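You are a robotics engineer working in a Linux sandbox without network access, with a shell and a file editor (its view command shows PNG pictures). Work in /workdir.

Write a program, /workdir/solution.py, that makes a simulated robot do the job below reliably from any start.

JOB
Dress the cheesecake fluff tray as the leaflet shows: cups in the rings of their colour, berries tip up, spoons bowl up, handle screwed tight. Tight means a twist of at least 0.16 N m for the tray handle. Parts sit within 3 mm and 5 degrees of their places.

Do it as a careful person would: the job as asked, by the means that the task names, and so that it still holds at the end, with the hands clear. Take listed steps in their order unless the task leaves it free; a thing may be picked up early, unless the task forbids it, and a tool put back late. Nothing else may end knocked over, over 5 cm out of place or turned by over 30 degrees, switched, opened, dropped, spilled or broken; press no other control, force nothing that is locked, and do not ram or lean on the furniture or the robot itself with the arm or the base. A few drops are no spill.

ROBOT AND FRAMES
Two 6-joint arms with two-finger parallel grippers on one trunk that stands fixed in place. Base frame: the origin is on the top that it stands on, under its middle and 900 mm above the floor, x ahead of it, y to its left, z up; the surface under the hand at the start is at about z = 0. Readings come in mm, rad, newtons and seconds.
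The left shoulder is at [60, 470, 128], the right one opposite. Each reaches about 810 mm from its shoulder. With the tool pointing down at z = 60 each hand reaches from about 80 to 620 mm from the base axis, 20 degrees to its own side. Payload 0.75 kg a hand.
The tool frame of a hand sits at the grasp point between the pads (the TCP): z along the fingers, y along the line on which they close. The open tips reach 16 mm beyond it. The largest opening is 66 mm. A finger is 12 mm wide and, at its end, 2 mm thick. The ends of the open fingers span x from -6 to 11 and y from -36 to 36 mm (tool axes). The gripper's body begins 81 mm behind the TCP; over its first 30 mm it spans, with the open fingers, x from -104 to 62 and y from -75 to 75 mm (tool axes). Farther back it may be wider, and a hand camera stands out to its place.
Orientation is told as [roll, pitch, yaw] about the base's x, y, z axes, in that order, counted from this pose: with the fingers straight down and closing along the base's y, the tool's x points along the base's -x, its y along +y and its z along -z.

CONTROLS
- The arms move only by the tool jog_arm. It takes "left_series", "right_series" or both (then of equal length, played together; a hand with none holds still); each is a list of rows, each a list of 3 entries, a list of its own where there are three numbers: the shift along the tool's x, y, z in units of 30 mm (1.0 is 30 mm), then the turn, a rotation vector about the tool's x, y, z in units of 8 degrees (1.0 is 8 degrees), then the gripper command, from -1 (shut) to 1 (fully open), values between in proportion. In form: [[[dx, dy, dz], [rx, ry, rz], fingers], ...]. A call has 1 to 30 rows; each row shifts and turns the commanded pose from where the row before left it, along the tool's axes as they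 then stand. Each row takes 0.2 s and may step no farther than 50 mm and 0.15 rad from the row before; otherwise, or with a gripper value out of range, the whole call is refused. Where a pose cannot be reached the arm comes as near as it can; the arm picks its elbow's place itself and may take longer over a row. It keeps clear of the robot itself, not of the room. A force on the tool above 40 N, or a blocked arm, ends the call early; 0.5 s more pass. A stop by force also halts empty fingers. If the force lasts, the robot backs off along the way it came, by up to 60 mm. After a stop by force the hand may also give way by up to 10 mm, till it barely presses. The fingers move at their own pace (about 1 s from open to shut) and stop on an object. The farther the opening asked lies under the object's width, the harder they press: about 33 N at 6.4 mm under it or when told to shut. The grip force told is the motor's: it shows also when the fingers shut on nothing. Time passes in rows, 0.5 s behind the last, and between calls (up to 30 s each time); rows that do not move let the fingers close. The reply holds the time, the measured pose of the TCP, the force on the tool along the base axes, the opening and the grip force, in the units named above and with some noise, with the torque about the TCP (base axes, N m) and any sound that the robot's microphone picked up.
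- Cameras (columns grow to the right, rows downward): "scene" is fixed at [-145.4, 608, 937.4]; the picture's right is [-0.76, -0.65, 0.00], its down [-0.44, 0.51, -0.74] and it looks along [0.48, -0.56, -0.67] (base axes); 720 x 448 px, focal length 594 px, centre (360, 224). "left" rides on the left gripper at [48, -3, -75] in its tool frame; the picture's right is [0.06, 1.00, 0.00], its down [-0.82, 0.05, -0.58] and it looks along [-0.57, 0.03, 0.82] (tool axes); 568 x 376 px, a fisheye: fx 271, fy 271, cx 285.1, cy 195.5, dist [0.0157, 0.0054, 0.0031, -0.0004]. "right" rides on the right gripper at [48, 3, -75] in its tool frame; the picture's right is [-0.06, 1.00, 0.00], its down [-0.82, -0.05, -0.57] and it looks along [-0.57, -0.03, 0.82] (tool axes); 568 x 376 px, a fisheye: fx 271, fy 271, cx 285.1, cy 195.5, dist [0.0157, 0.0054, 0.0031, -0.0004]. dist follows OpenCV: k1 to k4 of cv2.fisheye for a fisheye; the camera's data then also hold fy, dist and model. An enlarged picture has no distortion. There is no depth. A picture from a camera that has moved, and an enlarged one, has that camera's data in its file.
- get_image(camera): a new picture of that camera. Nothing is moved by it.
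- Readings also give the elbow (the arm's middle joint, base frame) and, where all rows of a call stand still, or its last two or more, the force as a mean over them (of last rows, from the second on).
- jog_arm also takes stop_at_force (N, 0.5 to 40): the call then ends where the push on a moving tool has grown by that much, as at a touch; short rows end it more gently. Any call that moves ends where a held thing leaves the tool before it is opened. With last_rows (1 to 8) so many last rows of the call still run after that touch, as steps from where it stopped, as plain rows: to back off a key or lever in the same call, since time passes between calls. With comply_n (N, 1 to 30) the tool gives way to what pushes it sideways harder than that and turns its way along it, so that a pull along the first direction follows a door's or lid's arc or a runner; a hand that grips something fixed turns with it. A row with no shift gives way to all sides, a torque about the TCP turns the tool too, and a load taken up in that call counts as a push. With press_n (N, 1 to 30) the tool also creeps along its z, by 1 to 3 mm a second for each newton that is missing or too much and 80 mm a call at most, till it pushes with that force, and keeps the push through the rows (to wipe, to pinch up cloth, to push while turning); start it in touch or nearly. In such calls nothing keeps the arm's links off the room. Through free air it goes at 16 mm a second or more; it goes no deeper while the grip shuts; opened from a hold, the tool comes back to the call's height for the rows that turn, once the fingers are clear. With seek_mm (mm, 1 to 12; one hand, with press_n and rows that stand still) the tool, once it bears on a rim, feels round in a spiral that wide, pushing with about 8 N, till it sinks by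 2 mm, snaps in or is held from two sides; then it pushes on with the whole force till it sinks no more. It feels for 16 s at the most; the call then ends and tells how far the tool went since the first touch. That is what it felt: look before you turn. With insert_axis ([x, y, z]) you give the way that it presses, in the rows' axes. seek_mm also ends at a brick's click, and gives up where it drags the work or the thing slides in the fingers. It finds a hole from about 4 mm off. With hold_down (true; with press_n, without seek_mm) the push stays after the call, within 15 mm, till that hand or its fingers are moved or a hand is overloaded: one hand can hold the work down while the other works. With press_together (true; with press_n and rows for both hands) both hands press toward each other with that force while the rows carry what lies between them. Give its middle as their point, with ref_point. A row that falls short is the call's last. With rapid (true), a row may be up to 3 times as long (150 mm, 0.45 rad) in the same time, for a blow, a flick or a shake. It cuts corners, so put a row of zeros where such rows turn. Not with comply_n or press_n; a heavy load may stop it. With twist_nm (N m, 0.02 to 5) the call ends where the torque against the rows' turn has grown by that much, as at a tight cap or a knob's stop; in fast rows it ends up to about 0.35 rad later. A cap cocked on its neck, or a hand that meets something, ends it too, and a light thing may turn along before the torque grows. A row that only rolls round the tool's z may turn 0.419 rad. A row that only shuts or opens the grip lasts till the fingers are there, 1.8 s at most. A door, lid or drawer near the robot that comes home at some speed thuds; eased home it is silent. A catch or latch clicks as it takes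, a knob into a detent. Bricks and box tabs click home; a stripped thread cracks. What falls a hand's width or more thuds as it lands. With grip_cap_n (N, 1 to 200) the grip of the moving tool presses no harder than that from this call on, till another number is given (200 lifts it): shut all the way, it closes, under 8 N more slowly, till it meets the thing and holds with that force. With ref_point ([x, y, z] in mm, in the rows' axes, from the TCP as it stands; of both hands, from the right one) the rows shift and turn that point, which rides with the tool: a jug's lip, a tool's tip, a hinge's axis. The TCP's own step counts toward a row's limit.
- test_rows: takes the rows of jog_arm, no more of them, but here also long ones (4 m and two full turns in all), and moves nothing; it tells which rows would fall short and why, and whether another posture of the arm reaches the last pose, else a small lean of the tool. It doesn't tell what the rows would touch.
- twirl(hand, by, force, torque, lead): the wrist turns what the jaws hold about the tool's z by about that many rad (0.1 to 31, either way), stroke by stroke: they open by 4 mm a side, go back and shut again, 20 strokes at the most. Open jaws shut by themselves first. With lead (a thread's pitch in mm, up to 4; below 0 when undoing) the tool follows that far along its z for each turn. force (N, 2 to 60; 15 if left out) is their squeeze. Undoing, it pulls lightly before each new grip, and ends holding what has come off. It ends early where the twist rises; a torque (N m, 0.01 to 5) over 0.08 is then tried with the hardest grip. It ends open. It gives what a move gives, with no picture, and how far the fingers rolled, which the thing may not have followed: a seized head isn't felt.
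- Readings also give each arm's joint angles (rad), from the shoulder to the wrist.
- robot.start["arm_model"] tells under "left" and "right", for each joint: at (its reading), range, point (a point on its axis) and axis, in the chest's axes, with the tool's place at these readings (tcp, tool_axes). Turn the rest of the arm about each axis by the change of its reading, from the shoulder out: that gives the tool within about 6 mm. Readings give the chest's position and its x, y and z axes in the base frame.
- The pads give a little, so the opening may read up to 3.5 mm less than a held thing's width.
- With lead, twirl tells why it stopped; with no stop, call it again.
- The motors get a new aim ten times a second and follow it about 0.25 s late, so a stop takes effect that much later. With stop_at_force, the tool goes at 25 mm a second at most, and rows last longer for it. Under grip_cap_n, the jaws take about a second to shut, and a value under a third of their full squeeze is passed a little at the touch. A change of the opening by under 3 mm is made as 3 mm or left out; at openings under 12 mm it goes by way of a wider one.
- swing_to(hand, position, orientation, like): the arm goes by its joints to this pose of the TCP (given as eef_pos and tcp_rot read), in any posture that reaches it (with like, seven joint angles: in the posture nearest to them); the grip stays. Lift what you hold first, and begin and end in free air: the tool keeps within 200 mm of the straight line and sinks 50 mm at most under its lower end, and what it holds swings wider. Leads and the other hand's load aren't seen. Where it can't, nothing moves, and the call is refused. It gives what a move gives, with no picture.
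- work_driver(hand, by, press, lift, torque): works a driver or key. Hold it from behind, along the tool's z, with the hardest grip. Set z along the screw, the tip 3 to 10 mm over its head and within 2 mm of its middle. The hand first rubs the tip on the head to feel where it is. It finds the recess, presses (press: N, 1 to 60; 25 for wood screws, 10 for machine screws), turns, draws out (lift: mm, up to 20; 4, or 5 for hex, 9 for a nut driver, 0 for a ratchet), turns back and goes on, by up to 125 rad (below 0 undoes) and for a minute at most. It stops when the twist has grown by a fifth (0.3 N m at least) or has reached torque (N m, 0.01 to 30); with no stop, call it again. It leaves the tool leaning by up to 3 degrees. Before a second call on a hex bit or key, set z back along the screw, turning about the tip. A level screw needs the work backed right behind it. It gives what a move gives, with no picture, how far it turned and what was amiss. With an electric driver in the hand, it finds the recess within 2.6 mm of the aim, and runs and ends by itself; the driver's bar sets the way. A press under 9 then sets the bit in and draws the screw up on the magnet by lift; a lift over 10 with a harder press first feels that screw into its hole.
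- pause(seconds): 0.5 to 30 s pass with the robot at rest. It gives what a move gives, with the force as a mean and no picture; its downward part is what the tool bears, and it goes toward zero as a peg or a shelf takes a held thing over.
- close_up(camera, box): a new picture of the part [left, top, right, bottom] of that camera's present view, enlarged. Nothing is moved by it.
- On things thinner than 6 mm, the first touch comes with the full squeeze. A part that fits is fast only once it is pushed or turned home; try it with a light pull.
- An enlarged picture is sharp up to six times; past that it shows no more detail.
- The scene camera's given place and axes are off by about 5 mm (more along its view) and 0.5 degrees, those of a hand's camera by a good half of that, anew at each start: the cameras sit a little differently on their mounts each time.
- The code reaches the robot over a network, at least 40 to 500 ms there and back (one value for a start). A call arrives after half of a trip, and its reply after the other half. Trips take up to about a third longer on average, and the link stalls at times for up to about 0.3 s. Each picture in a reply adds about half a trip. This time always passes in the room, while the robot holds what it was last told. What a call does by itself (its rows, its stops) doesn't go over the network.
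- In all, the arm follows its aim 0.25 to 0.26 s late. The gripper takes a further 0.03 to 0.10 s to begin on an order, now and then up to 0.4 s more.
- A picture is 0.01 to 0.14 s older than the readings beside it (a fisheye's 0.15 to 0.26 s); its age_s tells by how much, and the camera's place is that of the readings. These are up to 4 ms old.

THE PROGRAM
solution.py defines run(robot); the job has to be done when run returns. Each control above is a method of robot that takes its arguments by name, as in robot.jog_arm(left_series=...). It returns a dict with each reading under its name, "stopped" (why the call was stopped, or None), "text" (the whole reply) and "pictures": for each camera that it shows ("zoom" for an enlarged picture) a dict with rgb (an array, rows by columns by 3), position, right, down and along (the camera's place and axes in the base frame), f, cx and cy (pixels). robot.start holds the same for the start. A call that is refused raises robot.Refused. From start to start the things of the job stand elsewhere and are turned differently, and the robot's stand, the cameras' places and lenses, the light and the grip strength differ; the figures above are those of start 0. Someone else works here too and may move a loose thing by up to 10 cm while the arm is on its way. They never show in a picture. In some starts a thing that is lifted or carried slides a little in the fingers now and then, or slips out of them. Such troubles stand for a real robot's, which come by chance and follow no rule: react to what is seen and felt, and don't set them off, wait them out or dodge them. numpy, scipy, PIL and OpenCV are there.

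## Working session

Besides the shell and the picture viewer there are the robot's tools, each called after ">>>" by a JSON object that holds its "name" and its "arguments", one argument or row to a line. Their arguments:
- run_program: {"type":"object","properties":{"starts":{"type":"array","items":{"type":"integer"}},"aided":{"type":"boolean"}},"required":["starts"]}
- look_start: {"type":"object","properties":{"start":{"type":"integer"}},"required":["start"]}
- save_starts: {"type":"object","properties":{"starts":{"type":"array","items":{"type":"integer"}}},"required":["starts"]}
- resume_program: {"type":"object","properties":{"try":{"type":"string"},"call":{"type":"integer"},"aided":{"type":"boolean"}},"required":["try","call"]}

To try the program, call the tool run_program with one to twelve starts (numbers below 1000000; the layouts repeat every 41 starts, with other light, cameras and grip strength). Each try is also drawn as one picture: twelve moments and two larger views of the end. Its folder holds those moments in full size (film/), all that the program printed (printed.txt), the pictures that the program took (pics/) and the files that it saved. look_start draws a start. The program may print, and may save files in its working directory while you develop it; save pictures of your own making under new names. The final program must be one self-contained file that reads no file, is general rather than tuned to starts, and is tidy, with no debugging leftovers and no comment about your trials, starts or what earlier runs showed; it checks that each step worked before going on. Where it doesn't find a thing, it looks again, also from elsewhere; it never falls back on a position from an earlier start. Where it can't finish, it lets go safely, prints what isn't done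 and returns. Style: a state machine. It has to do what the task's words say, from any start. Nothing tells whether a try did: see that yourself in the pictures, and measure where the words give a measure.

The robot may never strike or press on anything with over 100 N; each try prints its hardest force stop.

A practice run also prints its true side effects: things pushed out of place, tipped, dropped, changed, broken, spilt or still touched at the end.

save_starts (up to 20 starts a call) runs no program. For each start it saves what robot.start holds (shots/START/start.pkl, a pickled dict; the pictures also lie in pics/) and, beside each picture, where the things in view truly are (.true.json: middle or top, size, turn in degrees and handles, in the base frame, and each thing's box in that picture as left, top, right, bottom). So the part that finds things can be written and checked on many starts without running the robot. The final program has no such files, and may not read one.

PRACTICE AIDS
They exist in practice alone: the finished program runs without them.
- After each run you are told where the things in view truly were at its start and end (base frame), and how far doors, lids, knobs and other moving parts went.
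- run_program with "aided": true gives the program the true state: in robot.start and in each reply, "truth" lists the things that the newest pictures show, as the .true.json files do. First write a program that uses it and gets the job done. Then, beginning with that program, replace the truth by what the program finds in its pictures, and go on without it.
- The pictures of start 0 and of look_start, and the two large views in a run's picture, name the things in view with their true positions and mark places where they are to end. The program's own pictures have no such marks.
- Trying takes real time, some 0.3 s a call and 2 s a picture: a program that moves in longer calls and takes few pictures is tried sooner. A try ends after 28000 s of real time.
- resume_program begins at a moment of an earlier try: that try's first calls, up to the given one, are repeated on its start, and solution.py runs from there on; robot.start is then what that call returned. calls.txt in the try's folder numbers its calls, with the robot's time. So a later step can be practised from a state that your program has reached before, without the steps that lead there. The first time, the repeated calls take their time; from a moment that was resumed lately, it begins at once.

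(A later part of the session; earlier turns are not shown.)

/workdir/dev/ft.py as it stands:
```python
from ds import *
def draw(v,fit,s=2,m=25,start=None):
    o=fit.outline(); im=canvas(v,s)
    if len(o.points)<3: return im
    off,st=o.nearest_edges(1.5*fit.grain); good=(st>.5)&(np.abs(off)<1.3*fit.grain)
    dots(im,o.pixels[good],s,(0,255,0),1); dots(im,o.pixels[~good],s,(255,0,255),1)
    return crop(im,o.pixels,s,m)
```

>>> {"name": "run_program", "arguments": {
  "starts": [2,3,4,5,6,7,10,12],
  "aided": true
}}

```text
start 2: the program ran to its end; ended at 1546 s after 922 calls; force stops 0; side effects: none; picture: runs/024_start2/film.png
truly, at the start (base frame, mm): round serving tray middle [325.0, 40.0, 87.0], turned -90.0 degrees; vanilla fluff cup middle [430.0, 360.0, 98.0], turned -90.0 degrees; strawberry fluff cup middle [335.0, 255.0, 98.0], turned -90.0 degrees; cocoa fluff cup middle [240.0, 360.0, 98.0], turned -90.0 degrees; vanilla fluff cup middle [240.0, 255.0, 98.0], turned -90.0 degrees; strawberry fluff cup middle [335.0, 360.0, 98.0], turned -90.0 degrees; cocoa fluff cup middle [430.0, 255.0, 98.0], turned -90.0 degrees; tasting spoon middle [435.0, -144.0, 116.0], turned -90.0 degrees; tasting spoon middle [435.0, -178.0, 116.0], turned -90.0 degrees; tasting spoon middle [435.0, -212.0, 116.0], turned -90.0 degrees; tasting spoon middle [435.0, -246.0, 116.0], turned -90.0 degrees; tasting spoon middle [435.0, -280.0, 116.0], turned -90.0 degrees; tasting spoon middle [435.0, -314.0, 116.0], turned -90.0 degrees; garnish berry middle [345.0, -161.0, 81.0], turned -90.0 degrees; garnish berry middle [346.0, -222.0, 81.0], turned -20.0 degrees; garnish berry middle [345.0, -284.0, 81.0], turned 50.0 degrees
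truly, at the end (base frame, mm): round serving tray middle [326.0, 42.0, 87.0], turned -90.0 degrees; vanilla fluff cup middle [326.0, 122.0, 107.0], turned -121.0 degrees; strawberry fluff cup middle [256.0, 82.0, 107.0], turned -100.0 degrees; cocoa fluff cup middle [395.0, 82.0, 107.0], turned -110.0 degrees; vanilla fluff cup middle [326.0, -37.0, 107.0], turned -90.0 degrees; strawberry fluff cup middle [395.0, 1.0, 107.0], turned -120.0 degrees; cocoa fluff cup middle [258.0, 2.0, 107.0], turned -126.0 degrees; tasting spoon middle [275.0, -47.0, 134.0], turned -91.0 degrees; tasting spoon middle [378.0, -46.0, 134.0], turned -91.0 degrees; tasting spoon middle [222.0, 44.0, 134.0], turned -88.0 degrees; tasting spoon middle [431.0, 43.0, 134.0], turned -90.0 degrees; tasting spoon middle [275.0, 133.0, 134.0], turned -91.0 degrees; tasting spoon middle [379.0, 133.0, 134.0], turned -91.0 degrees; garnish berry middle [259.0, 3.0, 150.0], turned -41.0 degrees; garnish berry middle [258.0, 84.0, 150.0], turned -10.0 degrees; garnish berry middle [397.0, 83.0, 150.0], turned 60.0 degrees
[324] The spoon sits 5.8 mm off.
[408] In lower: the spoon does not go into its seat.
[460] In carry: the right arm was stopped in row 16 (right hand): the held thing left the tool; the commanded pose is now the measured one.
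[487] The berry sits 1.9 mm off.
[740] The berry sits 2.6 mm off.
[740] The berry sits 2.7 mm off.
[740] The berry sits 3.2 mm off.
[922] Not done: berry.
[922] wall 2165 cpu 206 {'start': (1, 0), 'jog_arm': (596, 1473), 'get_image': (167, 212), 'close_up': (159, 200)}

start 3: the program ran to its end; ended at 1370 s after 790 calls; force stops 0; side effects: none; picture: runs/024_start3/film.png
truly, at the start (base frame, mm): round serving tray middle [325.0, -10.0, 87.0], turned -90.0 degrees; vanilla fluff cup middle [430.0, 310.0, 98.0], turned -90.0 degrees; strawberry fluff cup middle [335.0, 205.0, 98.0], turned -90.0 degrees; cocoa fluff cup middle [240.0, 310.0, 98.0], turned -90.0 degrees; vanilla fluff cup middle [240.0, 205.0, 98.0], turned -90.0 degrees; strawberry fluff cup middle [335.0, 310.0, 98.0], turned -90.0 degrees; cocoa fluff cup middle [430.0, 205.0, 98.0], turned -90.0 degrees; tasting spoon middle [435.0, -194.0, 116.0], turned -90.0 degrees; tasting spoon middle [435.0, -228.0, 116.0], turned -90.0 degrees; tasting spoon middle [435.0, -262.0, 116.0], turned -90.0 degrees; tasting spoon middle [435.0, -296.0, 116.0], turned -90.0 degrees; tasting spoon middle [435.0, -330.0, 116.0], turned -90.0 degrees; tasting spoon middle [435.0, -364.0, 116.0], turned -90.0 degrees; garnish berry middle [345.0, -211.0, 81.0], turned -90.0 degrees; garnish berry middle [345.0, -272.0, 81.0], turned -20.0 degrees; garnish berry middle [345.0, -334.0, 81.0], turned 50.0 degrees
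truly, at the end (base frame, mm): round serving tray middle [325.0, -10.0, 87.0], turned -90.0 degrees; vanilla fluff cup middle [326.0, 70.0, 107.0], turned -140.0 degrees; strawberry fluff cup middle [256.0, 29.0, 107.0], turned -120.0 degrees; cocoa fluff cup middle [257.0, -50.0, 107.0], turned -110.0 degrees; vanilla fluff cup middle [325.0, -90.0, 107.0], turned -90.0 degrees; strawberry fluff cup middle [395.0, -50.0, 107.0], turned -130.0 degrees; cocoa fluff cup middle [394.0, 29.0, 107.0], turned -166.0 degrees; tasting spoon middle [273.0, -100.0, 134.0], turned -89.0 degrees; tasting spoon middle [377.0, -98.0, 134.0], turned -91.0 degrees; tasting spoon middle [221.0, -8.0, 134.0], turned -90.0 degrees; tasting spoon middle [429.0, -13.0, 134.0], turned -91.0 degrees; tasting spoon middle [273.0, 81.0, 134.0], turned -90.0 degrees; tasting spoon middle [377.0, 82.0, 134.0], turned -90.0 degrees; garnish berry middle [325.0, -91.0, 150.0], turned -121.0 degrees; garnish berry middle [257.0, -48.0, 150.0], turned 53.0 degrees; garnish berry middle [256.0, 30.0, 150.0], turned 71.0 degrees
[123] The cup is not where it should be.
[287] In lower: the spoon does not go into its seat.
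[401] The spoon sits 4.1 mm off.
[613] The berry sits 2.5 mm off.
[790] The tray is dressed.
[790] wall 2013 cpu 176 {'start': (1, 0), 'jog_arm': (524, 1388), 'get_image': (142, 191), 'close_up': (124, 179)}

start 4: the program ran to its end; ended at 1296 s after 803 calls; force stops 0; side effects: none; picture: runs/024_start4/film.png
truly, at the start (base frame, mm): round serving tray middle [325.0, -10.0, 87.0], turned -90.0 degrees; vanilla fluff cup middle [430.0, 310.0, 98.0], turned -90.0 degrees; strawberry fluff cup middle [335.0, 205.0, 98.0], turned -90.0 degrees; cocoa fluff cup middle [240.0, 310.0, 98.0], turned -90.0 degrees; vanilla fluff cup middle [240.0, 205.0, 98.0], turned -90.0 degrees; strawberry fluff cup middle [335.0, 310.0, 98.0], turned -90.0 degrees; cocoa fluff cup middle [430.0, 205.0, 98.0], turned -90.0 degrees; tasting spoon middle [435.0, -194.0, 116.0], turned -90.0 degrees; tasting spoon middle [435.0, -228.0, 116.0], turned -90.0 degrees; tasting spoon middle [435.0, -262.0, 116.0], turned -90.0 degrees; tasting spoon middle [435.0, -296.0, 116.0], turned -90.0 degrees; tasting spoon middle [435.0, -330.0, 116.0], turned -90.0 degrees; tasting spoon middle [435.0, -364.0, 116.0], turned -90.0 degrees; garnish berry middle [345.0, -210.0, 81.0], turned -90.0 degrees; garnish berry middle [346.0, -272.0, 81.0], turned -20.0 degrees; garnish berry middle [345.0, -333.0, 81.0], turned 50.0 degrees
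truly, at the end (base frame, mm): round serving tray middle [325.0, -10.0, 87.0], turned -90.0 degrees; vanilla fluff cup middle [326.0, 70.0, 107.0], turned -140.0 degrees; strawberry fluff cup middle [257.0, 30.0, 107.0], turned -120.0 degrees; cocoa fluff cup middle [257.0, -50.0, 107.0], turned -123.0 degrees; vanilla fluff cup middle [327.0, -90.0, 107.0], turned -90.0 degrees; strawberry fluff cup middle [395.0, -51.0, 107.0], turned -131.0 degrees; cocoa fluff cup middle [395.0, 30.0, 107.0], turned -100.0 degrees; tasting spoon middle [273.0, -102.0, 134.0], turned -91.0 degrees; tasting spoon middle [221.0, -12.0, 134.0], turned -90.0 degrees; tasting spoon middle [377.0, -98.0, 134.0], turned -90.0 degrees; tasting spoon middle [274.0, 78.0, 134.0], turned -90.0 degrees; tasting spoon middle [430.0, -12.0, 134.0], turned -90.0 degrees; tasting spoon middle [378.0, 82.0, 134.0], turned -91.0 degrees; garnish berry middle [257.0, -49.0, 150.0], turned -31.0 degrees; garnish berry middle [328.0, -91.0, 150.0], turned -38.0 degrees; garnish berry middle [394.0, -49.0, 150.0], turned 91.0 degrees
[252] The spoon sits 2.7 mm off.
[298] In lower: the spoon does not go into its seat.
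[318] The spoon sits 2.4 mm off.
[615] The berry sits 1.9 mm off.
[615] The berry sits 2.3 mm off.
[803] The tray is dressed.
[803] wall 1871 cpu 171 {'start': (1, 0), 'jog_arm': (531, 1260), 'get_image': (142, 187), 'close_up': (130, 175)}

start 5: the program ran to its end; ended at 1235 s after 716 calls; force stops 0; side effects: none; picture: runs/024_start5/film.png
truly, at the start (base frame, mm): round serving tray middle [325.0, -10.0, 87.0], turned -90.0 degrees; vanilla fluff cup middle [430.0, 310.0, 98.0], turned -90.0 degrees; strawberry fluff cup middle [335.0, 205.0, 98.0], turned -90.0 degrees; cocoa fluff cup middle [240.0, 310.0, 98.0], turned -90.0 degrees; vanilla fluff cup middle [240.0, 205.0, 98.0], turned -90.0 degrees; strawberry fluff cup middle [335.0, 310.0, 98.0], turned -90.0 degrees; cocoa fluff cup middle [430.0, 205.0, 98.0], turned -90.0 degrees; tasting spoon middle [435.0, -194.0, 116.0], turned -90.0 degrees; tasting spoon middle [435.0, -228.0, 116.0], turned -90.0 degrees; tasting spoon middle [435.0, -262.0, 116.0], turned -90.0 degrees; tasting spoon middle [435.0, -296.0, 116.0], turned -90.0 degrees; tasting spoon middle [435.0, -330.0, 116.0], turned -90.0 degrees; tasting spoon middle [435.0, -364.0, 116.0], turned -90.0 degrees; garnish berry middle [345.0, -211.0, 81.0], turned -90.0 degrees; garnish berry middle [345.0, -272.0, 81.0], turned -20.0 degrees; garnish berry middle [345.0, -334.0, 81.0], turned 50.0 degrees
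truly, at the end (base frame, mm): round serving tray middle [323.0, -13.0, 87.0], turned -90.0 degrees; vanilla fluff cup middle [323.0, 68.0, 107.0], turned -140.0 degrees; strawberry fluff cup middle [255.0, 27.0, 107.0], turned -120.0 degrees; cocoa fluff cup middle [254.0, -53.0, 107.0], turned -110.0 degrees; vanilla fluff cup middle [324.0, -93.0, 107.0], turned -99.0 degrees; strawberry fluff cup middle [392.0, -53.0, 107.0], turned -130.0 degrees; cocoa fluff cup middle [393.0, 27.0, 107.0], turned -100.0 degrees; tasting spoon middle [271.0, -101.0, 134.0], turned -90.0 degrees; tasting spoon middle [375.0, -101.0, 134.0], turned -90.0 degrees; tasting spoon middle [219.0, -15.0, 134.0], turned -91.0 degrees; tasting spoon middle [427.0, -14.0, 134.0], turned -90.0 degrees; tasting spoon middle [270.0, 75.0, 134.0], turned -91.0 degrees; tasting spoon middle [375.0, 79.0, 134.0], turned -91.0 degrees; garnish berry middle [324.0, -94.0, 150.0], turned -121.0 degrees; garnish berry middle [254.0, -52.0, 150.0], turned 40.0 degrees; garnish berry middle [254.0, 27.0, 150.0], turned 69.0 degrees
[716] The tray is dressed.
[716] wall 1777 cpu 151 {'start': (1, 0), 'jog_arm': (494, 1247), 'get_image': (124, 170), 'close_up': (98, 136)}

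start 6: the program ran to its end; ended at 1573 s after 946 calls; force stops 0; side effects: none; picture: runs/024_start6/film.png
truly, at the start (base frame, mm): round serving tray middle [325.0, -10.0, 87.0], turned -90.0 degrees; vanilla fluff cup middle [430.0, 310.0, 98.0], turned -90.0 degrees; strawberry fluff cup middle [335.0, 205.0, 98.0], turned -90.0 degrees; cocoa fluff cup middle [240.0, 310.0, 98.0], turned -90.0 degrees; vanilla fluff cup middle [240.0, 205.0, 98.0], turned -90.0 degrees; strawberry fluff cup middle [335.0, 310.0, 98.0], turned -90.0 degrees; cocoa fluff cup middle [430.0, 205.0, 98.0], turned -90.0 degrees; tasting spoon middle [435.0, -194.0, 116.0], turned -90.0 degrees; tasting spoon middle [435.0, -228.0, 116.0], turned -90.0 degrees; tasting spoon middle [435.0, -262.0, 116.0], turned -90.0 degrees; tasting spoon middle [435.0, -296.0, 116.0], turned -90.0 degrees; tasting spoon middle [435.0, -330.0, 116.0], turned -90.0 degrees; tasting spoon middle [435.0, -364.0, 116.0], turned -90.0 degrees; garnish berry middle [345.0, -211.0, 81.0], turned -90.0 degrees; garnish berry middle [345.0, -272.0, 81.0], turned -20.0 degrees; garnish berry middle [345.0, -334.0, 81.0], turned 50.0 degrees
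truly, at the end (base frame, mm): round serving tray middle [325.0, -9.0, 87.0], turned -90.0 degrees; vanilla fluff cup middle [325.0, 71.0, 107.0], turned -131.0 degrees; strawberry fluff cup middle [394.0, -48.0, 107.0], turned -118.0 degrees; cocoa fluff cup middle [256.0, -49.0, 107.0], turned -110.0 degrees; vanilla fluff cup middle [326.0, -90.0, 107.0], turned -91.0 degrees; strawberry fluff cup middle [256.0, 31.0, 107.0], turned 2.0 degrees; cocoa fluff cup middle [395.0, 31.0, 107.0], turned -100.0 degrees; tasting spoon middle [274.0, -98.0, 134.0], turned -92.0 degrees; tasting spoon middle [378.0, -97.0, 134.0], turned -92.0 degrees; tasting spoon middle [222.0, -7.0, 134.0], turned -92.0 degrees; tasting spoon middle [430.0, -7.0, 134.0], turned -92.0 degrees; tasting spoon middle [274.0, 84.0, 134.0], turned -91.0 degrees; tasting spoon middle [378.0, 83.0, 134.0], turned -90.0 degrees; garnish berry middle [327.0, -89.0, 150.0], turned -120.0 degrees; garnish berry middle [257.0, -47.0, 150.0], turned 40.0 degrees; garnish berry middle [256.0, 32.0, 150.0], turned 69.0 degrees
[123] The cup is not where it should be.
[123] In grip: the fingers did not close on the cup.
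[677] The berry sits 2.2 mm off.
[677] The berry sits 2.0 mm off.
[743] The berry sits 2.0 mm off.
[777] The berry sits 2.4 mm off.
[946] The tray is dressed.
[946] wall 2230 cpu 264 {'start': (1, 0), 'jog_arm': (631, 1486), 'get_image': (166, 201), 'close_up': (149, 193)}

start 7: the program ran to its end; ended at 2674 s after 1425 calls; force stops 0; side effects: none; picture: runs/024_start7/film.png
truly, at the start (base frame, mm): round serving tray middle [325.0, 40.0, 87.0], turned -90.0 degrees; vanilla fluff cup middle [430.0, 360.0, 98.0], turned -90.0 degrees; strawberry fluff cup middle [335.0, 255.0, 98.0], turned -90.0 degrees; cocoa fluff cup middle [240.0, 360.0, 98.0], turned -90.0 degrees; vanilla fluff cup middle [240.0, 255.0, 98.0], turned -90.0 degrees; strawberry fluff cup middle [335.0, 360.0, 98.0], turned -90.0 degrees; cocoa fluff cup middle [430.0, 255.0, 98.0], turned -90.0 degrees; tasting spoon middle [435.0, -144.0, 116.0], turned -90.0 degrees; tasting spoon middle [435.0, -178.0, 116.0], turned -90.0 degrees; tasting spoon middle [435.0, -212.0, 116.0], turned -90.0 degrees; tasting spoon middle [435.0, -246.0, 116.0], turned -90.0 degrees; tasting spoon middle [435.0, -280.0, 116.0], turned -90.0 degrees; tasting spoon middle [435.0, -314.0, 116.0], turned -90.0 degrees; garnish berry middle [345.0, -161.0, 81.0], turned -90.0 degrees; garnish berry middle [346.0, -222.0, 81.0], turned -20.0 degrees; garnish berry middle [345.0, -284.0, 81.0], turned 50.0 degrees
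truly, at the end (base frame, mm): round serving tray middle [329.0, 51.0, 87.0], turned -91.0 degrees; vanilla fluff cup middle [331.0, 131.0, 107.0], turned -121.0 degrees; strawberry fluff cup middle [261.0, 91.0, 107.0], turned -110.0 degrees; cocoa fluff cup middle [398.0, 90.0, 107.0], turned -111.0 degrees; vanilla fluff cup middle [328.0, -30.0, 107.0], turned -91.0 degrees; strawberry fluff cup middle [398.0, 10.0, 107.0], turned -118.0 degrees; cocoa fluff cup middle [260.0, 11.0, 107.0], turned -131.0 degrees; tasting spoon middle [275.0, -41.0, 134.0], turned -93.0 degrees; tasting spoon middle [378.0, -40.0, 134.0], turned -91.0 degrees; tasting spoon middle [225.0, 50.0, 134.0], turned -91.0 degrees; tasting spoon middle [433.0, 51.0, 134.0], turned -93.0 degrees; tasting spoon middle [277.0, 142.0, 134.0], turned -92.0 degrees; tasting spoon middle [382.0, 142.0, 134.0], turned -93.0 degrees; garnish berry middle [260.0, 11.0, 150.0], turned -42.0 degrees; garnish berry middle [260.0, 91.0, 150.0], turned -11.0 degrees; garnish berry middle [401.0, 91.0, 150.0], turned 10.0 degrees
[173] The cup is not where it should be.
[433] In grip: the right arm was stopped in row 5 (right hand): the held thing left the tool; the commanded pose is now the measured one.
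[491] In lower: the berry does not go into its seat.
[754] The berry sits 2.2 mm off.
[754] The berry sits 2.0 mm off.
[877] In screw: the right arm was stopped in row 24 (right hand): the held thing left the tool; the commanded pose is now the measured one.
[878] In recover: the right arm cannot reach a pose it needs.
[882] In screw: the right arm cannot reach a pose it needs.
[909] The berry sits 2.2 mm off.
[929] The berry sits 7.4 mm off.
[979] The berry sits 6.9 mm off.
[1015] The berry sits 4.3 mm off.
[1058] The berry sits 2.4 mm off.
[1100] The berry sits 2.4 mm off.
[1104] The berry is not where it should be.
[1205] In screw: the right arm cannot reach a pose it needs.
[1237] In screw: the right arm cannot reach a pose it needs.
[1269] In screw: the right arm cannot reach a pose it needs.
[1301] In screw: the right arm cannot reach a pose it needs.
[1333] In screw: the right arm cannot reach a pose it needs.
[1365] In screw: the right arm cannot reach a pose it needs.
[1397] In screw: the right arm cannot reach a pose it needs.
[1425] Not done: berry, tightening the handle.
[1425] wall 3498 cpu 411 {'start': (1, 0), 'jog_arm': (854, 2231), 'get_image': (270, 362), 'close_up': (301, 414)}

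start 10: the program ran to its end; ended at 1297 s after 795 calls; force stops 0; side effects: none; picture: runs/024_start10/film.png
truly, at the start (base frame, mm): round serving tray middle [325.0, -10.0, 87.0], turned -90.0 degrees; vanilla fluff cup middle [430.0, 310.0, 98.0], turned -90.0 degrees; strawberry fluff cup middle [335.0, 205.0, 98.0], turned -90.0 degrees; cocoa fluff cup middle [240.0, 310.0, 98.0], turned -90.0 degrees; vanilla fluff cup middle [240.0, 205.0, 98.0], turned -90.0 degrees; strawberry fluff cup middle [335.0, 310.0, 98.0], turned -90.0 degrees; cocoa fluff cup middle [430.0, 205.0, 98.0], turned -90.0 degrees; tasting spoon middle [435.0, -194.0, 116.0], turned -90.0 degrees; tasting spoon middle [435.0, -228.0, 116.0], turned -90.0 degrees; tasting spoon middle [435.0, -262.0, 116.0], turned -90.0 degrees; tasting spoon middle [435.0, -296.0, 116.0], turned -90.0 degrees; tasting spoon middle [435.0, -330.0, 116.0], turned -90.0 degrees; tasting spoon middle [435.0, -364.0, 116.0], turned -90.0 degrees; garnish berry middle [345.0, -211.0, 81.0], turned -90.0 degrees; garnish berry middle [345.0, -272.0, 81.0], turned -20.0 degrees; garnish berry middle [345.0, -334.0, 81.0], turned 50.0 degrees
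truly, at the end (base frame, mm): round serving tray middle [325.0, -11.0, 87.0], turned -90.0 degrees; vanilla fluff cup middle [325.0, 69.0, 107.0], turned -141.0 degrees; strawberry fluff cup middle [257.0, 29.0, 107.0], turned -120.0 degrees; cocoa fluff cup middle [256.0, -51.0, 107.0], turned -110.0 degrees; vanilla fluff cup middle [325.0, -91.0, 107.0], turned -92.0 degrees; strawberry fluff cup middle [394.0, -50.0, 107.0], turned -130.0 degrees; cocoa fluff cup middle [395.0, 29.0, 107.0], turned -110.0 degrees; tasting spoon middle [272.0, -101.0, 134.0], turned -91.0 degrees; tasting spoon middle [376.0, -99.0, 134.0], turned -90.0 degrees; tasting spoon middle [220.0, -10.0, 134.0], turned -91.0 degrees; tasting spoon middle [428.0, -12.0, 134.0], turned -91.0 degrees; tasting spoon middle [272.0, 81.0, 134.0], turned -90.0 degrees; tasting spoon middle [377.0, 82.0, 134.0], turned -90.0 degrees; garnish berry middle [325.0, -92.0, 150.0], turned -122.0 degrees; garnish berry middle [257.0, -49.0, 150.0], turned 40.0 degrees; garnish berry middle [255.0, 30.0, 150.0], turned 70.0 degrees
[62] The cup is not where it should be.
[275] In lower: the spoon does not go into its seat.
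[382] In lower: the spoon does not go into its seat.
[611] The berry sits 2.4 mm off.
[611] The berry sits 2.6 mm off.
[611] The berry sits 3.1 mm off.
[795] The tray is dressed.
[795] wall 1929 cpu 177 {'start': (1, 0), 'jog_arm': (531, 1331), 'get_image': (142, 186), 'close_up': (122, 164)}

start 12: the program ran to its end; ended at 1445 s after 790 calls; force stops 0; side effects: none; picture: runs/024_start12/film.png
truly, at the start (base frame, mm): round serving tray middle [325.0, -10.0, 87.0], turned -90.0 degrees; vanilla fluff cup middle [430.0, 310.0, 98.0], turned -90.0 degrees; strawberry fluff cup middle [335.0, 205.0, 98.0], turned -90.0 degrees; cocoa fluff cup middle [240.0, 310.0, 98.0], turned -90.0 degrees; vanilla fluff cup middle [240.0, 205.0, 98.0], turned -90.0 degrees; strawberry fluff cup middle [335.0, 310.0, 98.0], turned -90.0 degrees; cocoa fluff cup middle [430.0, 205.0, 98.0], turned -90.0 degrees; tasting spoon middle [435.0, -194.0, 116.0], turned -90.0 degrees; tasting spoon middle [435.0, -228.0, 116.0], turned -90.0 degrees; tasting spoon middle [435.0, -262.0, 116.0], turned -90.0 degrees; tasting spoon middle [435.0, -296.0, 116.0], turned -90.0 degrees; tasting spoon middle [435.0, -330.0, 116.0], turned -90.0 degrees; tasting spoon middle [435.0, -364.0, 116.0], turned -90.0 degrees; garnish berry middle [345.0, -211.0, 81.0], turned -90.0 degrees; garnish berry middle [345.0, -272.0, 81.0], turned -20.0 degrees; garnish berry middle [345.0, -334.0, 81.0], turned 50.0 degrees
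truly, at the end (base frame, mm): round serving tray middle [325.0, -10.0, 87.0], turned -90.0 degrees; vanilla fluff cup middle [325.0, 70.0, 107.0], turned -141.0 degrees; strawberry fluff cup middle [256.0, 30.0, 107.0], turned -121.0 degrees; cocoa fluff cup middle [255.0, -49.0, 107.0], turned -111.0 degrees; vanilla fluff cup middle [325.0, -90.0, 107.0], turned -90.0 degrees; strawberry fluff cup middle [394.0, -50.0, 107.0], turned -130.0 degrees; cocoa fluff cup middle [393.0, 30.0, 107.0], turned -110.0 degrees; tasting spoon middle [273.0, -99.0, 134.0], turned -91.0 degrees; tasting spoon middle [377.0, -99.0, 134.0], turned -90.0 degrees; tasting spoon middle [221.0, -10.0, 134.0], turned -91.0 degrees; tasting spoon middle [429.0, -8.0, 134.0], turned -91.0 degrees; tasting spoon middle [273.0, 82.0, 134.0], turned -90.0 degrees; tasting spoon middle [377.0, 80.0, 134.0], turned -91.0 degrees; garnish berry middle [327.0, -91.0, 150.0], turned -121.0 degrees; garnish berry middle [256.0, -49.0, 150.0], turned 39.0 degrees; garnish berry middle [255.0, 31.0, 150.0], turned 69.0 degrees
[243] In lower: the spoon does not go into its seat.
[328] The spoon sits 6.0 mm off.
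[621] The berry sits 2.7 mm off.
[790] The tray is dressed.
[790] wall 1980 cpu 185 {'start': (1, 0), 'jog_arm': (526, 1343), 'get_image': (141, 198), 'close_up': (123, 184)}
```

```bash
cd /workdir && cat dev/nt.sh; bash dev/nt.sh runs/024_start2 440 560 170 | head -120
```

```text
#!/bin/bash
# nt.sh RUN FROM TO : compact notes
awk -v a=$2 -v b=$3 '$1>=a && $1<=b' /workdir/runs/$1*/notes.txt | grep -v "cpu\|^[0-9]* release\|^[0-9]* lower\|^[0-9]* touch_down\|^[0-9]* grip\|^[0-9]* carry" | uniq -f1 | cut -c1-${4:-420} | sed 's/  */ /g' | awk '{ if ($2=="approach"||$2=="inspect"||$2=="screw"||$2=="search"||$2=="recover"||$2=="check") printf "\n%s",$0; else { n=$1; $1=""; printf " |%s%s",($2=="fit"?n:""),$0 } }' | sed 's/believed/b/g; s/\.0,/,/g; s/\.0\]/]/g; s/ fit /f/g; s/\[ /[/g; s/\([^0-9]\)0\.\([0-9]\)/\1.\2/g; s/-0\. /0 /g; s/-0\.\]/0]/g' | uniq -f1; echo
awk: fatal: cannot open file `/workdir/runs/runs/024_start2*/notes.txt' for reading: No such file or directory
```

View /workdir/runs/024_start2/film.png

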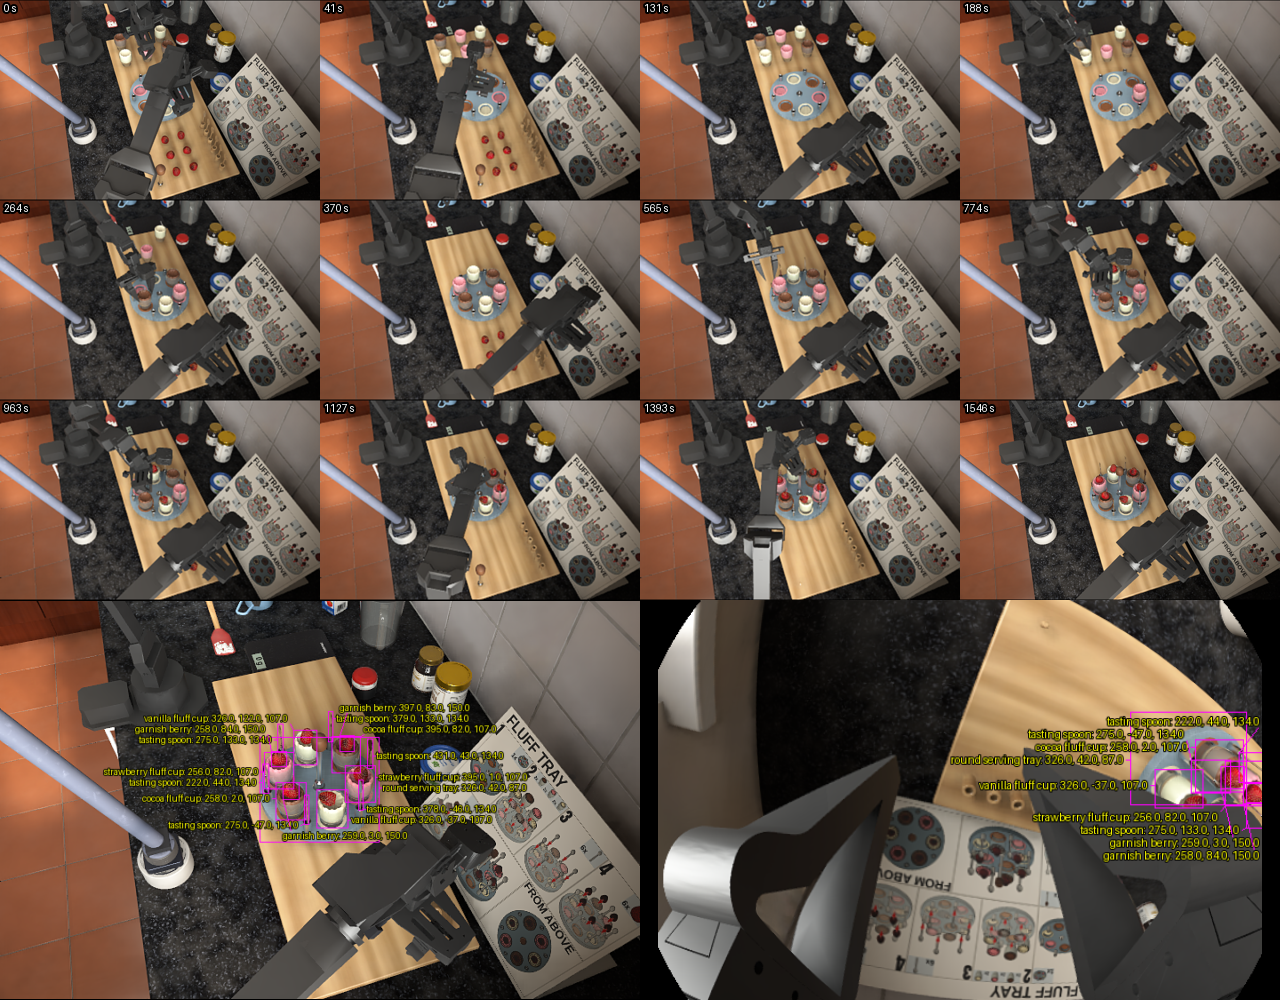

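```bash
cd /workdir && bash dev/nt.sh 024_start2 440 500 170 | cut -c1-900; echo ....;  bash dev/nt.sh 024_start2 720 922 170 | cut -c1-1500
```

```text
 |442f1 .97/.88 [0. 0 .1 0 0 0. ] |443f10 .52/.29 [.4 -1.7 2.2 -.6 .4 .3] | miss [-.3 .3 1.6 .5 -.1 .1] [7.1, 12.9, 1.7]
449 check  |451f10 .53/.23 [.3 -2.8 3. -.4 -.1 -.2] |451f1 .91/.67 [.9 -2.7 -.2 -.2 .1 0. ] | judge be [325. 123.] .91 [.9 -2.6 -.1] .2 true None | b [325.3 122.8 149. ] true None | glance | roll .99/.9 .98/1.0 .97/1.0 .99/1.0 .96/1.0
453 approach berry [285.2 -220. 64. ] @1064 |455f1 .93/1.00 [1.2 .7 .1 -.1 -.1 0. ] | roll .94/.7 | b [286.4 -219.3 80.1] true None | width 25.8 4.0 tilt 31.03 | >> In carry: the right arm was stopped in row 16 (right hand): the held thing left the tool; the commanded pose is now the measured one.
460 recover 
462 inspect  |464f14 .75/.29 [0 .2 .1 0 0. -.1] |466f14 .77/.33 [-.3 -.3 .1 -.2 0 -.1] |468f14 .77/.31 [.2 -.5 .1 -.1 0. -.1] |477f14 .69/.32 [-.1 -.3 .4 .1 0. .1] |479f14 .62/.37 [.2 -.2 .6 .1 0 -.1] |481f14 .64/.32 [.6 -.4 0. .1 0 0 ] | judge cu [395. 82.] .64 [.4 -.1 -.3] .3 true (394, 80, 107, 0) | judge cu [325. 122.] .50 [-.5 -.3 -.6] .7 true (325, 120, 107, 0) | judge cu [256. 82.] .65 [-.7 -.3 -1.2] .6 true (255, 80, 107, 0) | judge cu [257. 2.] .60 [.5 -.1 -1.1] .7 true (256, 0, 107, 0) | judge cu [326. -38.] .49 [-.2 1. -.4] .7 true (325, -40, 107, 0) | judge cu [395. 2.] .64 [-.4 -.7 .1] .6 true (394, -1, 107, 0) | judge sp [377. 132.] .47 [.2 1.6 -.2] 2.0 true (378, 131, 134, 2) | judge sp [273. 132.] .52 [-.1 -.4 .1] 1.2 true (274, 129, 134, 0) | judge sp [222. 41.] .65 [-1.4 1.3 .2] 2.8 true (220, 41, 134, 2) | judge sp [274. -48.] .56 [-.2 1.9 .1] 2.5 true (274, -49, 134, 
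487 search [334.6 -58.6 189.1] 

....
 |721f14 .76/.32 [-.4 -.2 0. -.1 0. -.1] |730f14 .68/.33 [.1 -.3 .3 .1 0 0. ] |732f14 .62/.36 [.1 -.2 .3 .1 -.1 0 ] |734f14 .67/.30 [.1 0 .3 .2 0 -.1] | judge cu [395. 82.] .60 [.3 -.3 -.2] .3 true (394, 80, 107, 0) | judge cu [325. 122.] .45 [-1.2 -1.7 -1.1] 1.6 true (325, 120, 107, 0) | judge cu [256. 82.] .66 [-.7 .2 -.9] .1 true (255, 80, 107, 0) | judge cu [257. 2.] .59 [.5 -.3 -1.3] .7 true (256, 0, 107, 0) | judge cu [326. -38.] .49 [-.4 1. -.6] .9 true (325, -40, 107, 0) | judge cu [395. 2.] .63 [-1.3 -1.1 -.4] 1.6 true (394, -1, 107, 0) | judge sp [377. 132.] .50 [.3 1.4 -.4] 1.9 true (378, 131, 134, 2) | judge sp [273. 132.] .48 [0. -.4 .6] .9 true (274, 129, 134, 0) | judge sp [222. 41.] .66 [-1.1 1.5 .1] 2.8 true (220, 41, 134, 2) | judge sp [274. -48.] .59 [.4 1.8 .3] 2.1 true (274, -49, 134, 2) | judge sp [378. -48.] .52 [-.1 1.5 0 ] 2.9 true (377, -49, 134, 2) | judge sp [430. 42.] .59 [.6 1.2 -.1] 2.2 true (430, 41, 134, 2) | judge be [395. 82.] .91 [.9 -.4 .1] .1 true (396, 81, 150, 0) | >> The berry sits 2.6 mm off. | judge be [325. 121.] .94 [-.2 2.6 0 ] .1 true None | >> The berry sits 2.7 mm off. | judge be [256. 82.] .80 [.6 -2.7 .1] .1 true (258, 79, 150, 0) | >> The berry sits 3.2 mm off. | judge be [257. 2.] .91 [2.6 -1.9 -.1] .1 true (261, -1, 150, 0) | judge be [394. 2.] .93 [1.3 -.6 0. ] .1 true None
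740 approach berry [324.4 123.2 133. ] @1631 | b [323.5 122.7 154.7] true None | width 25.8 5.1 tilt 38.02 | miss [-.1 .8 .1 -.4 0. -.4] [.5, 1, 1]
752 check  |754f10 .46/.18 [.4 -1.4 1.4 0 -.2 0. ] |754f1 .90/.72 [-.1 .2 .1 -.3 .1 0. ] | judge be [325. 121.] .90 [0 .3 .1] .3 true None | b [324.7 120.6 149. ] true None
754 approach berry [256.7 79. 133.1] @1664 | b [256.4 80.3 150.5] true ([258, 79, 150], -11, 0) | width 27.2 5.1 tilt 24.62 | miss [-.2 .4 3. -.1 .1 -.2] [1.3, 3, 2.2]
763 check  |765f10 .57/.36 [-.2 -.1 1.7 .3 .1 0 ] |765f1 .88/.76 [-.4 .4 0. .1 0. 0. ] | judge be [256. 82.] .88 [-.4 .3 0. ] .1 true (257, 82, 150, 0) | b [256. 81.6 149. ] true ([257, 82, 150], -10, 0)
765 approach berry [259.7 -.3 132.9] @1683 | b [259.1 .6 150.3] true ([261, -1, 150], -40, 0) | width 25.5 3.9 tilt 24.02 | miss [.1 .2 1. -.1 0. .1] [5.9, 7.9, 1.5]
777 check  |779f10 .56/.39 [.2 .3 -.2 -.2 .1 -.1] |779f1 .92/.74 [1. .3 .1 -.1 0. 0. ] | judge be [257. 2.] .92 [1. .3 0. ] .1 true (258, 1, 150, 0) | b [257.1 1.6 149. ] true ([258, 1, 150], -41, 0)
779 inspect  |781f14 .76/.27 [-.1 .1 0 0 0 0 ] |783f14 .75/.34 [-.2 0. 0. -.2 0 -.1] |785f14 .76/.32 [0 -.2 .2 -.1 .1 -.1] |794f14 .68/.34 [.1 -.3 .2 .1 0 0. ] |796f14 .62/.35 [.2 -.1 .4 .1 0. -.1] |798f14 .67/.31 [.3 -.3 .2 .2 -.1 -.1] | judge cu [395. 82.] .59 [.2 -.5 -.4] .4 true (394, 80, 107, 0) | judge cu [325. 122.] .54 [-.3 1.5 .3] .9 true (325, 120, 107, 0) | judge cu [256. 82.] .67 [-.7 .1 -.9] .3 true (255, 80, 107, 0) | judge cu [257. 2.] .60 [.6 -.4 -1.4] .6 true (256, 0, 107, 0) | judge cu [326. -38.] .47 [0. 1.5 -.2] .6 true (325, -40, 107, 0) | judge cu [395. 2.] .63 [-1.2 -1.1 -.4] 1.5 true (394, -1, 107, 0) | judge sp [377. 132.] .47 [.2 1.7 -.1] 2.1 true (378, 131, 134, 2) | judge sp [273. 132.] .52 [.1 -.3 .2] 1.2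 true (274, 129, 134, 0) | judge sp [222. 41.] .67 [-1.2 1.4 .1] 2.8 true (220, 41, 134, 2) | judge sp [274. -48.] .57 [.3 1.9 .4] 2.3 true (274, -49, 134, 2) | judge sp [378. -48.] .51 [-.3 1.6 0 ] 3.0 true (377, -49, 134, 2) | judge sp [430. 42.] .60 [.4 1.4 -.3] 2.3 true (430, 41, 134, 2) | judge be [395. 82.] .92 [1.1 -.5 0. ] .1 true (396, 81, 150, 0) | judge be [325. 123.] .92 [-.6 -1.2 0. ] .0 true None | judge be [256. 81.] .81 [-.3 .4 0. ] .1 true (257, 82, 150, 0) | judge be [257. 1.] .93 [.5 -.4 .1] .0 true (258, 1, 150, 0) | judge be [394. 2.] .93 [1.3 -.7 0 ] .1 true None | glance | roll .75/1.0
807 approach handle [222.6 -303.8 64. ] @1775 |810f1 .73/1.00 [0. .5 -.8 .2 -.1 0. ] | roll | b [222.6 -303.3 134.2] true None | width 28.2 33.3 tilt 26.86 |816f1 .66/.94 [-1. .3 .7 .3 -.5 0. ] |817f20 .61/.27 [.1 -.3 -.4 -.1 .2 .4] |820f1 .71/.94 [-.1 -.2 .2 .1 0 0 ] |821f20 .61/.27 [0. .1 -.1 -.3 .2 .3] | miss [-1. 0 -.2 -.6 .2 .3] [5.3, 10.4, 1.3]
826 check  |828f20 .64/.28 [.6 .9 -.4 -.2 .2 .4] |828f1 .74/1.00 [-.2 .4 -.8 .5 -.2 0 ] | judge ha [326. 42.] .74 [-.3 -.4 -.8] .5 true None | b [325.8 41.9 162. ] true None
828 screw @1826 |831f20 .64/.28 [.4 1.2 0 -.3 .3 .3]
896 inspect  |898f14 .73/.25 [1.2 2.3 -.4 0 0. 0. ] |900f14 .71/.30 [1. 2. .1 -.2 -.1 -.1] |902f14 .72/.29 [1.1 1.9 -.1 -.1 .1 -.1] |911f14 .64/.35 [1.7 2.3 -.2 -.1 .1 -.1] |913f14 .64/.30 [1.4 2. .4 0. 0 -.2] |915f14 .61/.27 [1.7 2. -.1 .1 0 -.1] | judge cu [395. 82.] .61 [-.4 -.6 -.6] 1.1 true (395, 82, 107, 0) | judge cu [325. 122.] .51 [-.7 -.7 -.7] .8 true (326, 122, 107, 0) | judge cu [256. 82.] .68 [-.6 0. -.7] .1 true (256, 82, 107, 0) | judge cu [257. 2.] .60 [.5 -.6 -1. ] .4 true (258, 2, 107, 0) | judge cu [326. -38.] .48 [-.2 1.4 -.3] .8 true (326, -37, 107, 0) | judge cu [395. 2.] .66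 [-1. -1.3 -.4] 1.5 true (395, 1, 107, 0) | judge sp [377. 132.] .51 [.2 1.3 -.1] 1.9 true (379, 133, 134, 2) | judge sp [273. 132.] .48 [-.4 1.1 .6] 2.6 true (275, 133, 134, 2) | judge sp [222. 41.] .65 [-1.2 1.6 .3] 2.9 true (222, 44, 134, 2) | judge sp [274. -48.] .58 [-.1 2.2 .2] 2.7 true (275, -47, 134, 2) | judge sp [378. -48.] .54 [-.6 .7 .1] 1.8 true (378, -46, 134, 3) | judge sp [430. 42.] .56 [.4 1.1 -.2] 1.9 true (431, 43, 134, 2) | judge be [394. 82.] .92 [1.4 -.7 .1] .0 true (397, 83, 150, 0) | judge be [325. 121.] .93 [-.5 -.6 0. ] .1 true None | judge be [256. 82.] .80 [-.5 .4 .1] .1 true (258, 84, 150, 0) | judge be [257. 1.] .93 [.6 -.4 .3] .1 true (259, 3, 150, 0) | judge be [394. 1.] .88 [.9 -.7 0 ] .1 true None | judge ha [326. 42.] .62 [.1 -.3 -4.4] .1 true None | finish @2159 | >> Not done: berry.
```

```bash
cd /workdir && awk '$1>=486 && $1<=600' runs/024_start2/notes.txt | grep -v "fit\|judge [cs]\|   judge cu\|judge sp" | cut -c1-200 | head -60
```

```text
487 >> The berry sits 1.9 mm off.
487    judge be [325. 122.] 0.92 [ 1.6 -1.  -0. ] 0.1 true None
487    cpu 10.13
487 search  [334.6 -58.6 189.1] 
501    roll 0.87/3.7 0.96/1.0 0.92/3.8 0.96/2.0
501    candidates 0.17(226,-181,1|41) 0.00(260,-201,14|84)
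501    cpu 6.05
501    believed [334.6 -58.6 205. ] true None
501 search  [334.6 -58.6 189.1] 
514    roll 0.92/2.0 0.93/2.0 0.95/1.0
514    candidates 0.75(333,-37,147|94) 0.36(463,223,145|123) 0.00(363,-92,15|0)
527    examine [318.3 -35.3 146. ] 95 -> False
533    examine [450.5 227.  136.9] 124 -> False
533    cpu 7.63
533    believed [334.6 -58.6 205. ] true None
533 search  [334.6 -58.6 189.1] 
540    roll 0.97/2.7 0.97/2.9 0.97/2.8 0.94/3.0
540    candidates 0.84(319,-45,151|107)
553    examine [319.2 -29.9 146.6] 107 -> False
553    believed [334.6 -58.6 205. ] true None
553 search  [334.6 -58.6 189.1] 
559    roll 
559    candidates 0.72(232,491,165|123) 0.45(513,370,76|105) 0.40(483,349,106|104)
565    examine [244.5 485.6 156.4] 123 -> False
571    examine [507.7 356.4  71.9] 105 -> False
577    examine [497.8 343.6 102.7] 104 -> False
577    cpu 5.83
577    believed [334.6 -58.6 205. ] true None
577 search  [334.6 -58.6 189.1] 
591    roll 0.86/3.6 0.96/1.0 0.92/3.9 0.96/2.0
591    candidates 0.15(226,-177,2|42) 0.09(269,-159,35|105)
591    cpu 6.74
591    believed [334.6 -58.6 205. ] true None
591 approach berry [326.7 120.5 133. ] @1353
593    believed [325.4 121.2 152.7] true None
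593 grip   
596    width 26.5 5.1 tilt 37.64
596 touch_down   
```

```bash
cd /workdir && cat dev/snap.py dev/py.sh; sed -n 1,60p dev/show.py
```

```text
import sys,pickle,io,os,time,numpy as np,cv2
sys.path.insert(0,'/workdir/dev'); import sol; from sol import *
from mont import montage
from ds import canvas,dots,crop
from ft import draw
np.set_printoptions(precision=1,suppress=True,linewidth=200)
class Run:
    def __init__(s,name):
        import glob; d=glob.glob('/workdir/runs/'+name+'*')[0]; f=d+'/log2.pkl' if os.path.exists(d+'/log2.pkl') else d+'/log.pkl'
        s.log,s.fits,s.snaps=pickle.load(open(f,'rb')); s.name=name
    def view(s,n):
        e=s.log[n]; pic=list(e['reply']['pictures'].values())[0]; v=View(pic,e['view']['pose']); v.__dict__.update(e['view']); v.n=n; v.truth=e['reply'].get('truth'); v.label='%s %d'%(s.name,n); return v
    def job(s,n,state=None,k=-1):
        n,name,data=[x for x in s.snaps if x[0]==n and state in (None,x[1])][k]
        class Rb:
            class Refused(Exception): pass
            start=s.log[0]['reply']; i=n
            def __getattr__(r,name):
                def call(**k):
                    Rb.i+=1
                    while name in('get_image','close_up') and s.log[Rb.i]['name'] not in ('get_image','close_up'): Rb.i+=1
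                    if name not in('get_image','close_up') and s.log[Rb.i]['name'] in ('get_image','close_up'):
                        Rb.i-=1
                    return s.log[Rb.i]['reply']
                return call
        rb=Rb()
        class U(pickle.Unpickler):
            def persistent_load(u,p):
                if p[0]=='robot': return rb
                if p[0]=='view': return s.view(p[1]) if p[1] is not None else View(s.log[0]['reply']['pictures']['left'],np.eye(4))
                if p[0]=='global': return getattr(sol,p[1])
                return p[1]
        return U(io.BytesIO(data)).load()
    def states(s,name): return [n for n,x,_ in s.snaps if x==name]
    def shown(s,n,scale=1.5,cropit=True):
        v=s.view(n); im=canvas(v,scale); P=[]
        for f,c in zip([f for f in s.fits if f['n']==n],[(0,255,0),(255,0,255),(255,255,0),(0,128,255)]*9): dots(im,f['pixels'],scale,c,.8); P.append(f['pixels'])
        cv2.putText(im,str(n),(5,15),0,.5,(0,255,255)); return im
#!/bin/bash
# py.sh script : run with dev on the path, library rebuilt
cd /workdir; cat src/[0-9]*.py > dev/sol.py; PYTHONPATH=/workdir/dev:$PYTHONPATH exec python3 "$@"
import sys; from snap import *
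r=Run(sys.argv[1]); ns=[int(x) for x in sys.argv[2:]]
ims=[]
for n in ns:
    while r.log[n]['name'] not in('get_image','close_up'): n+=1
    ims.append(r.shown(n,1.0))
montage(ims,3,w=500,labels=['']*len(ims))
```

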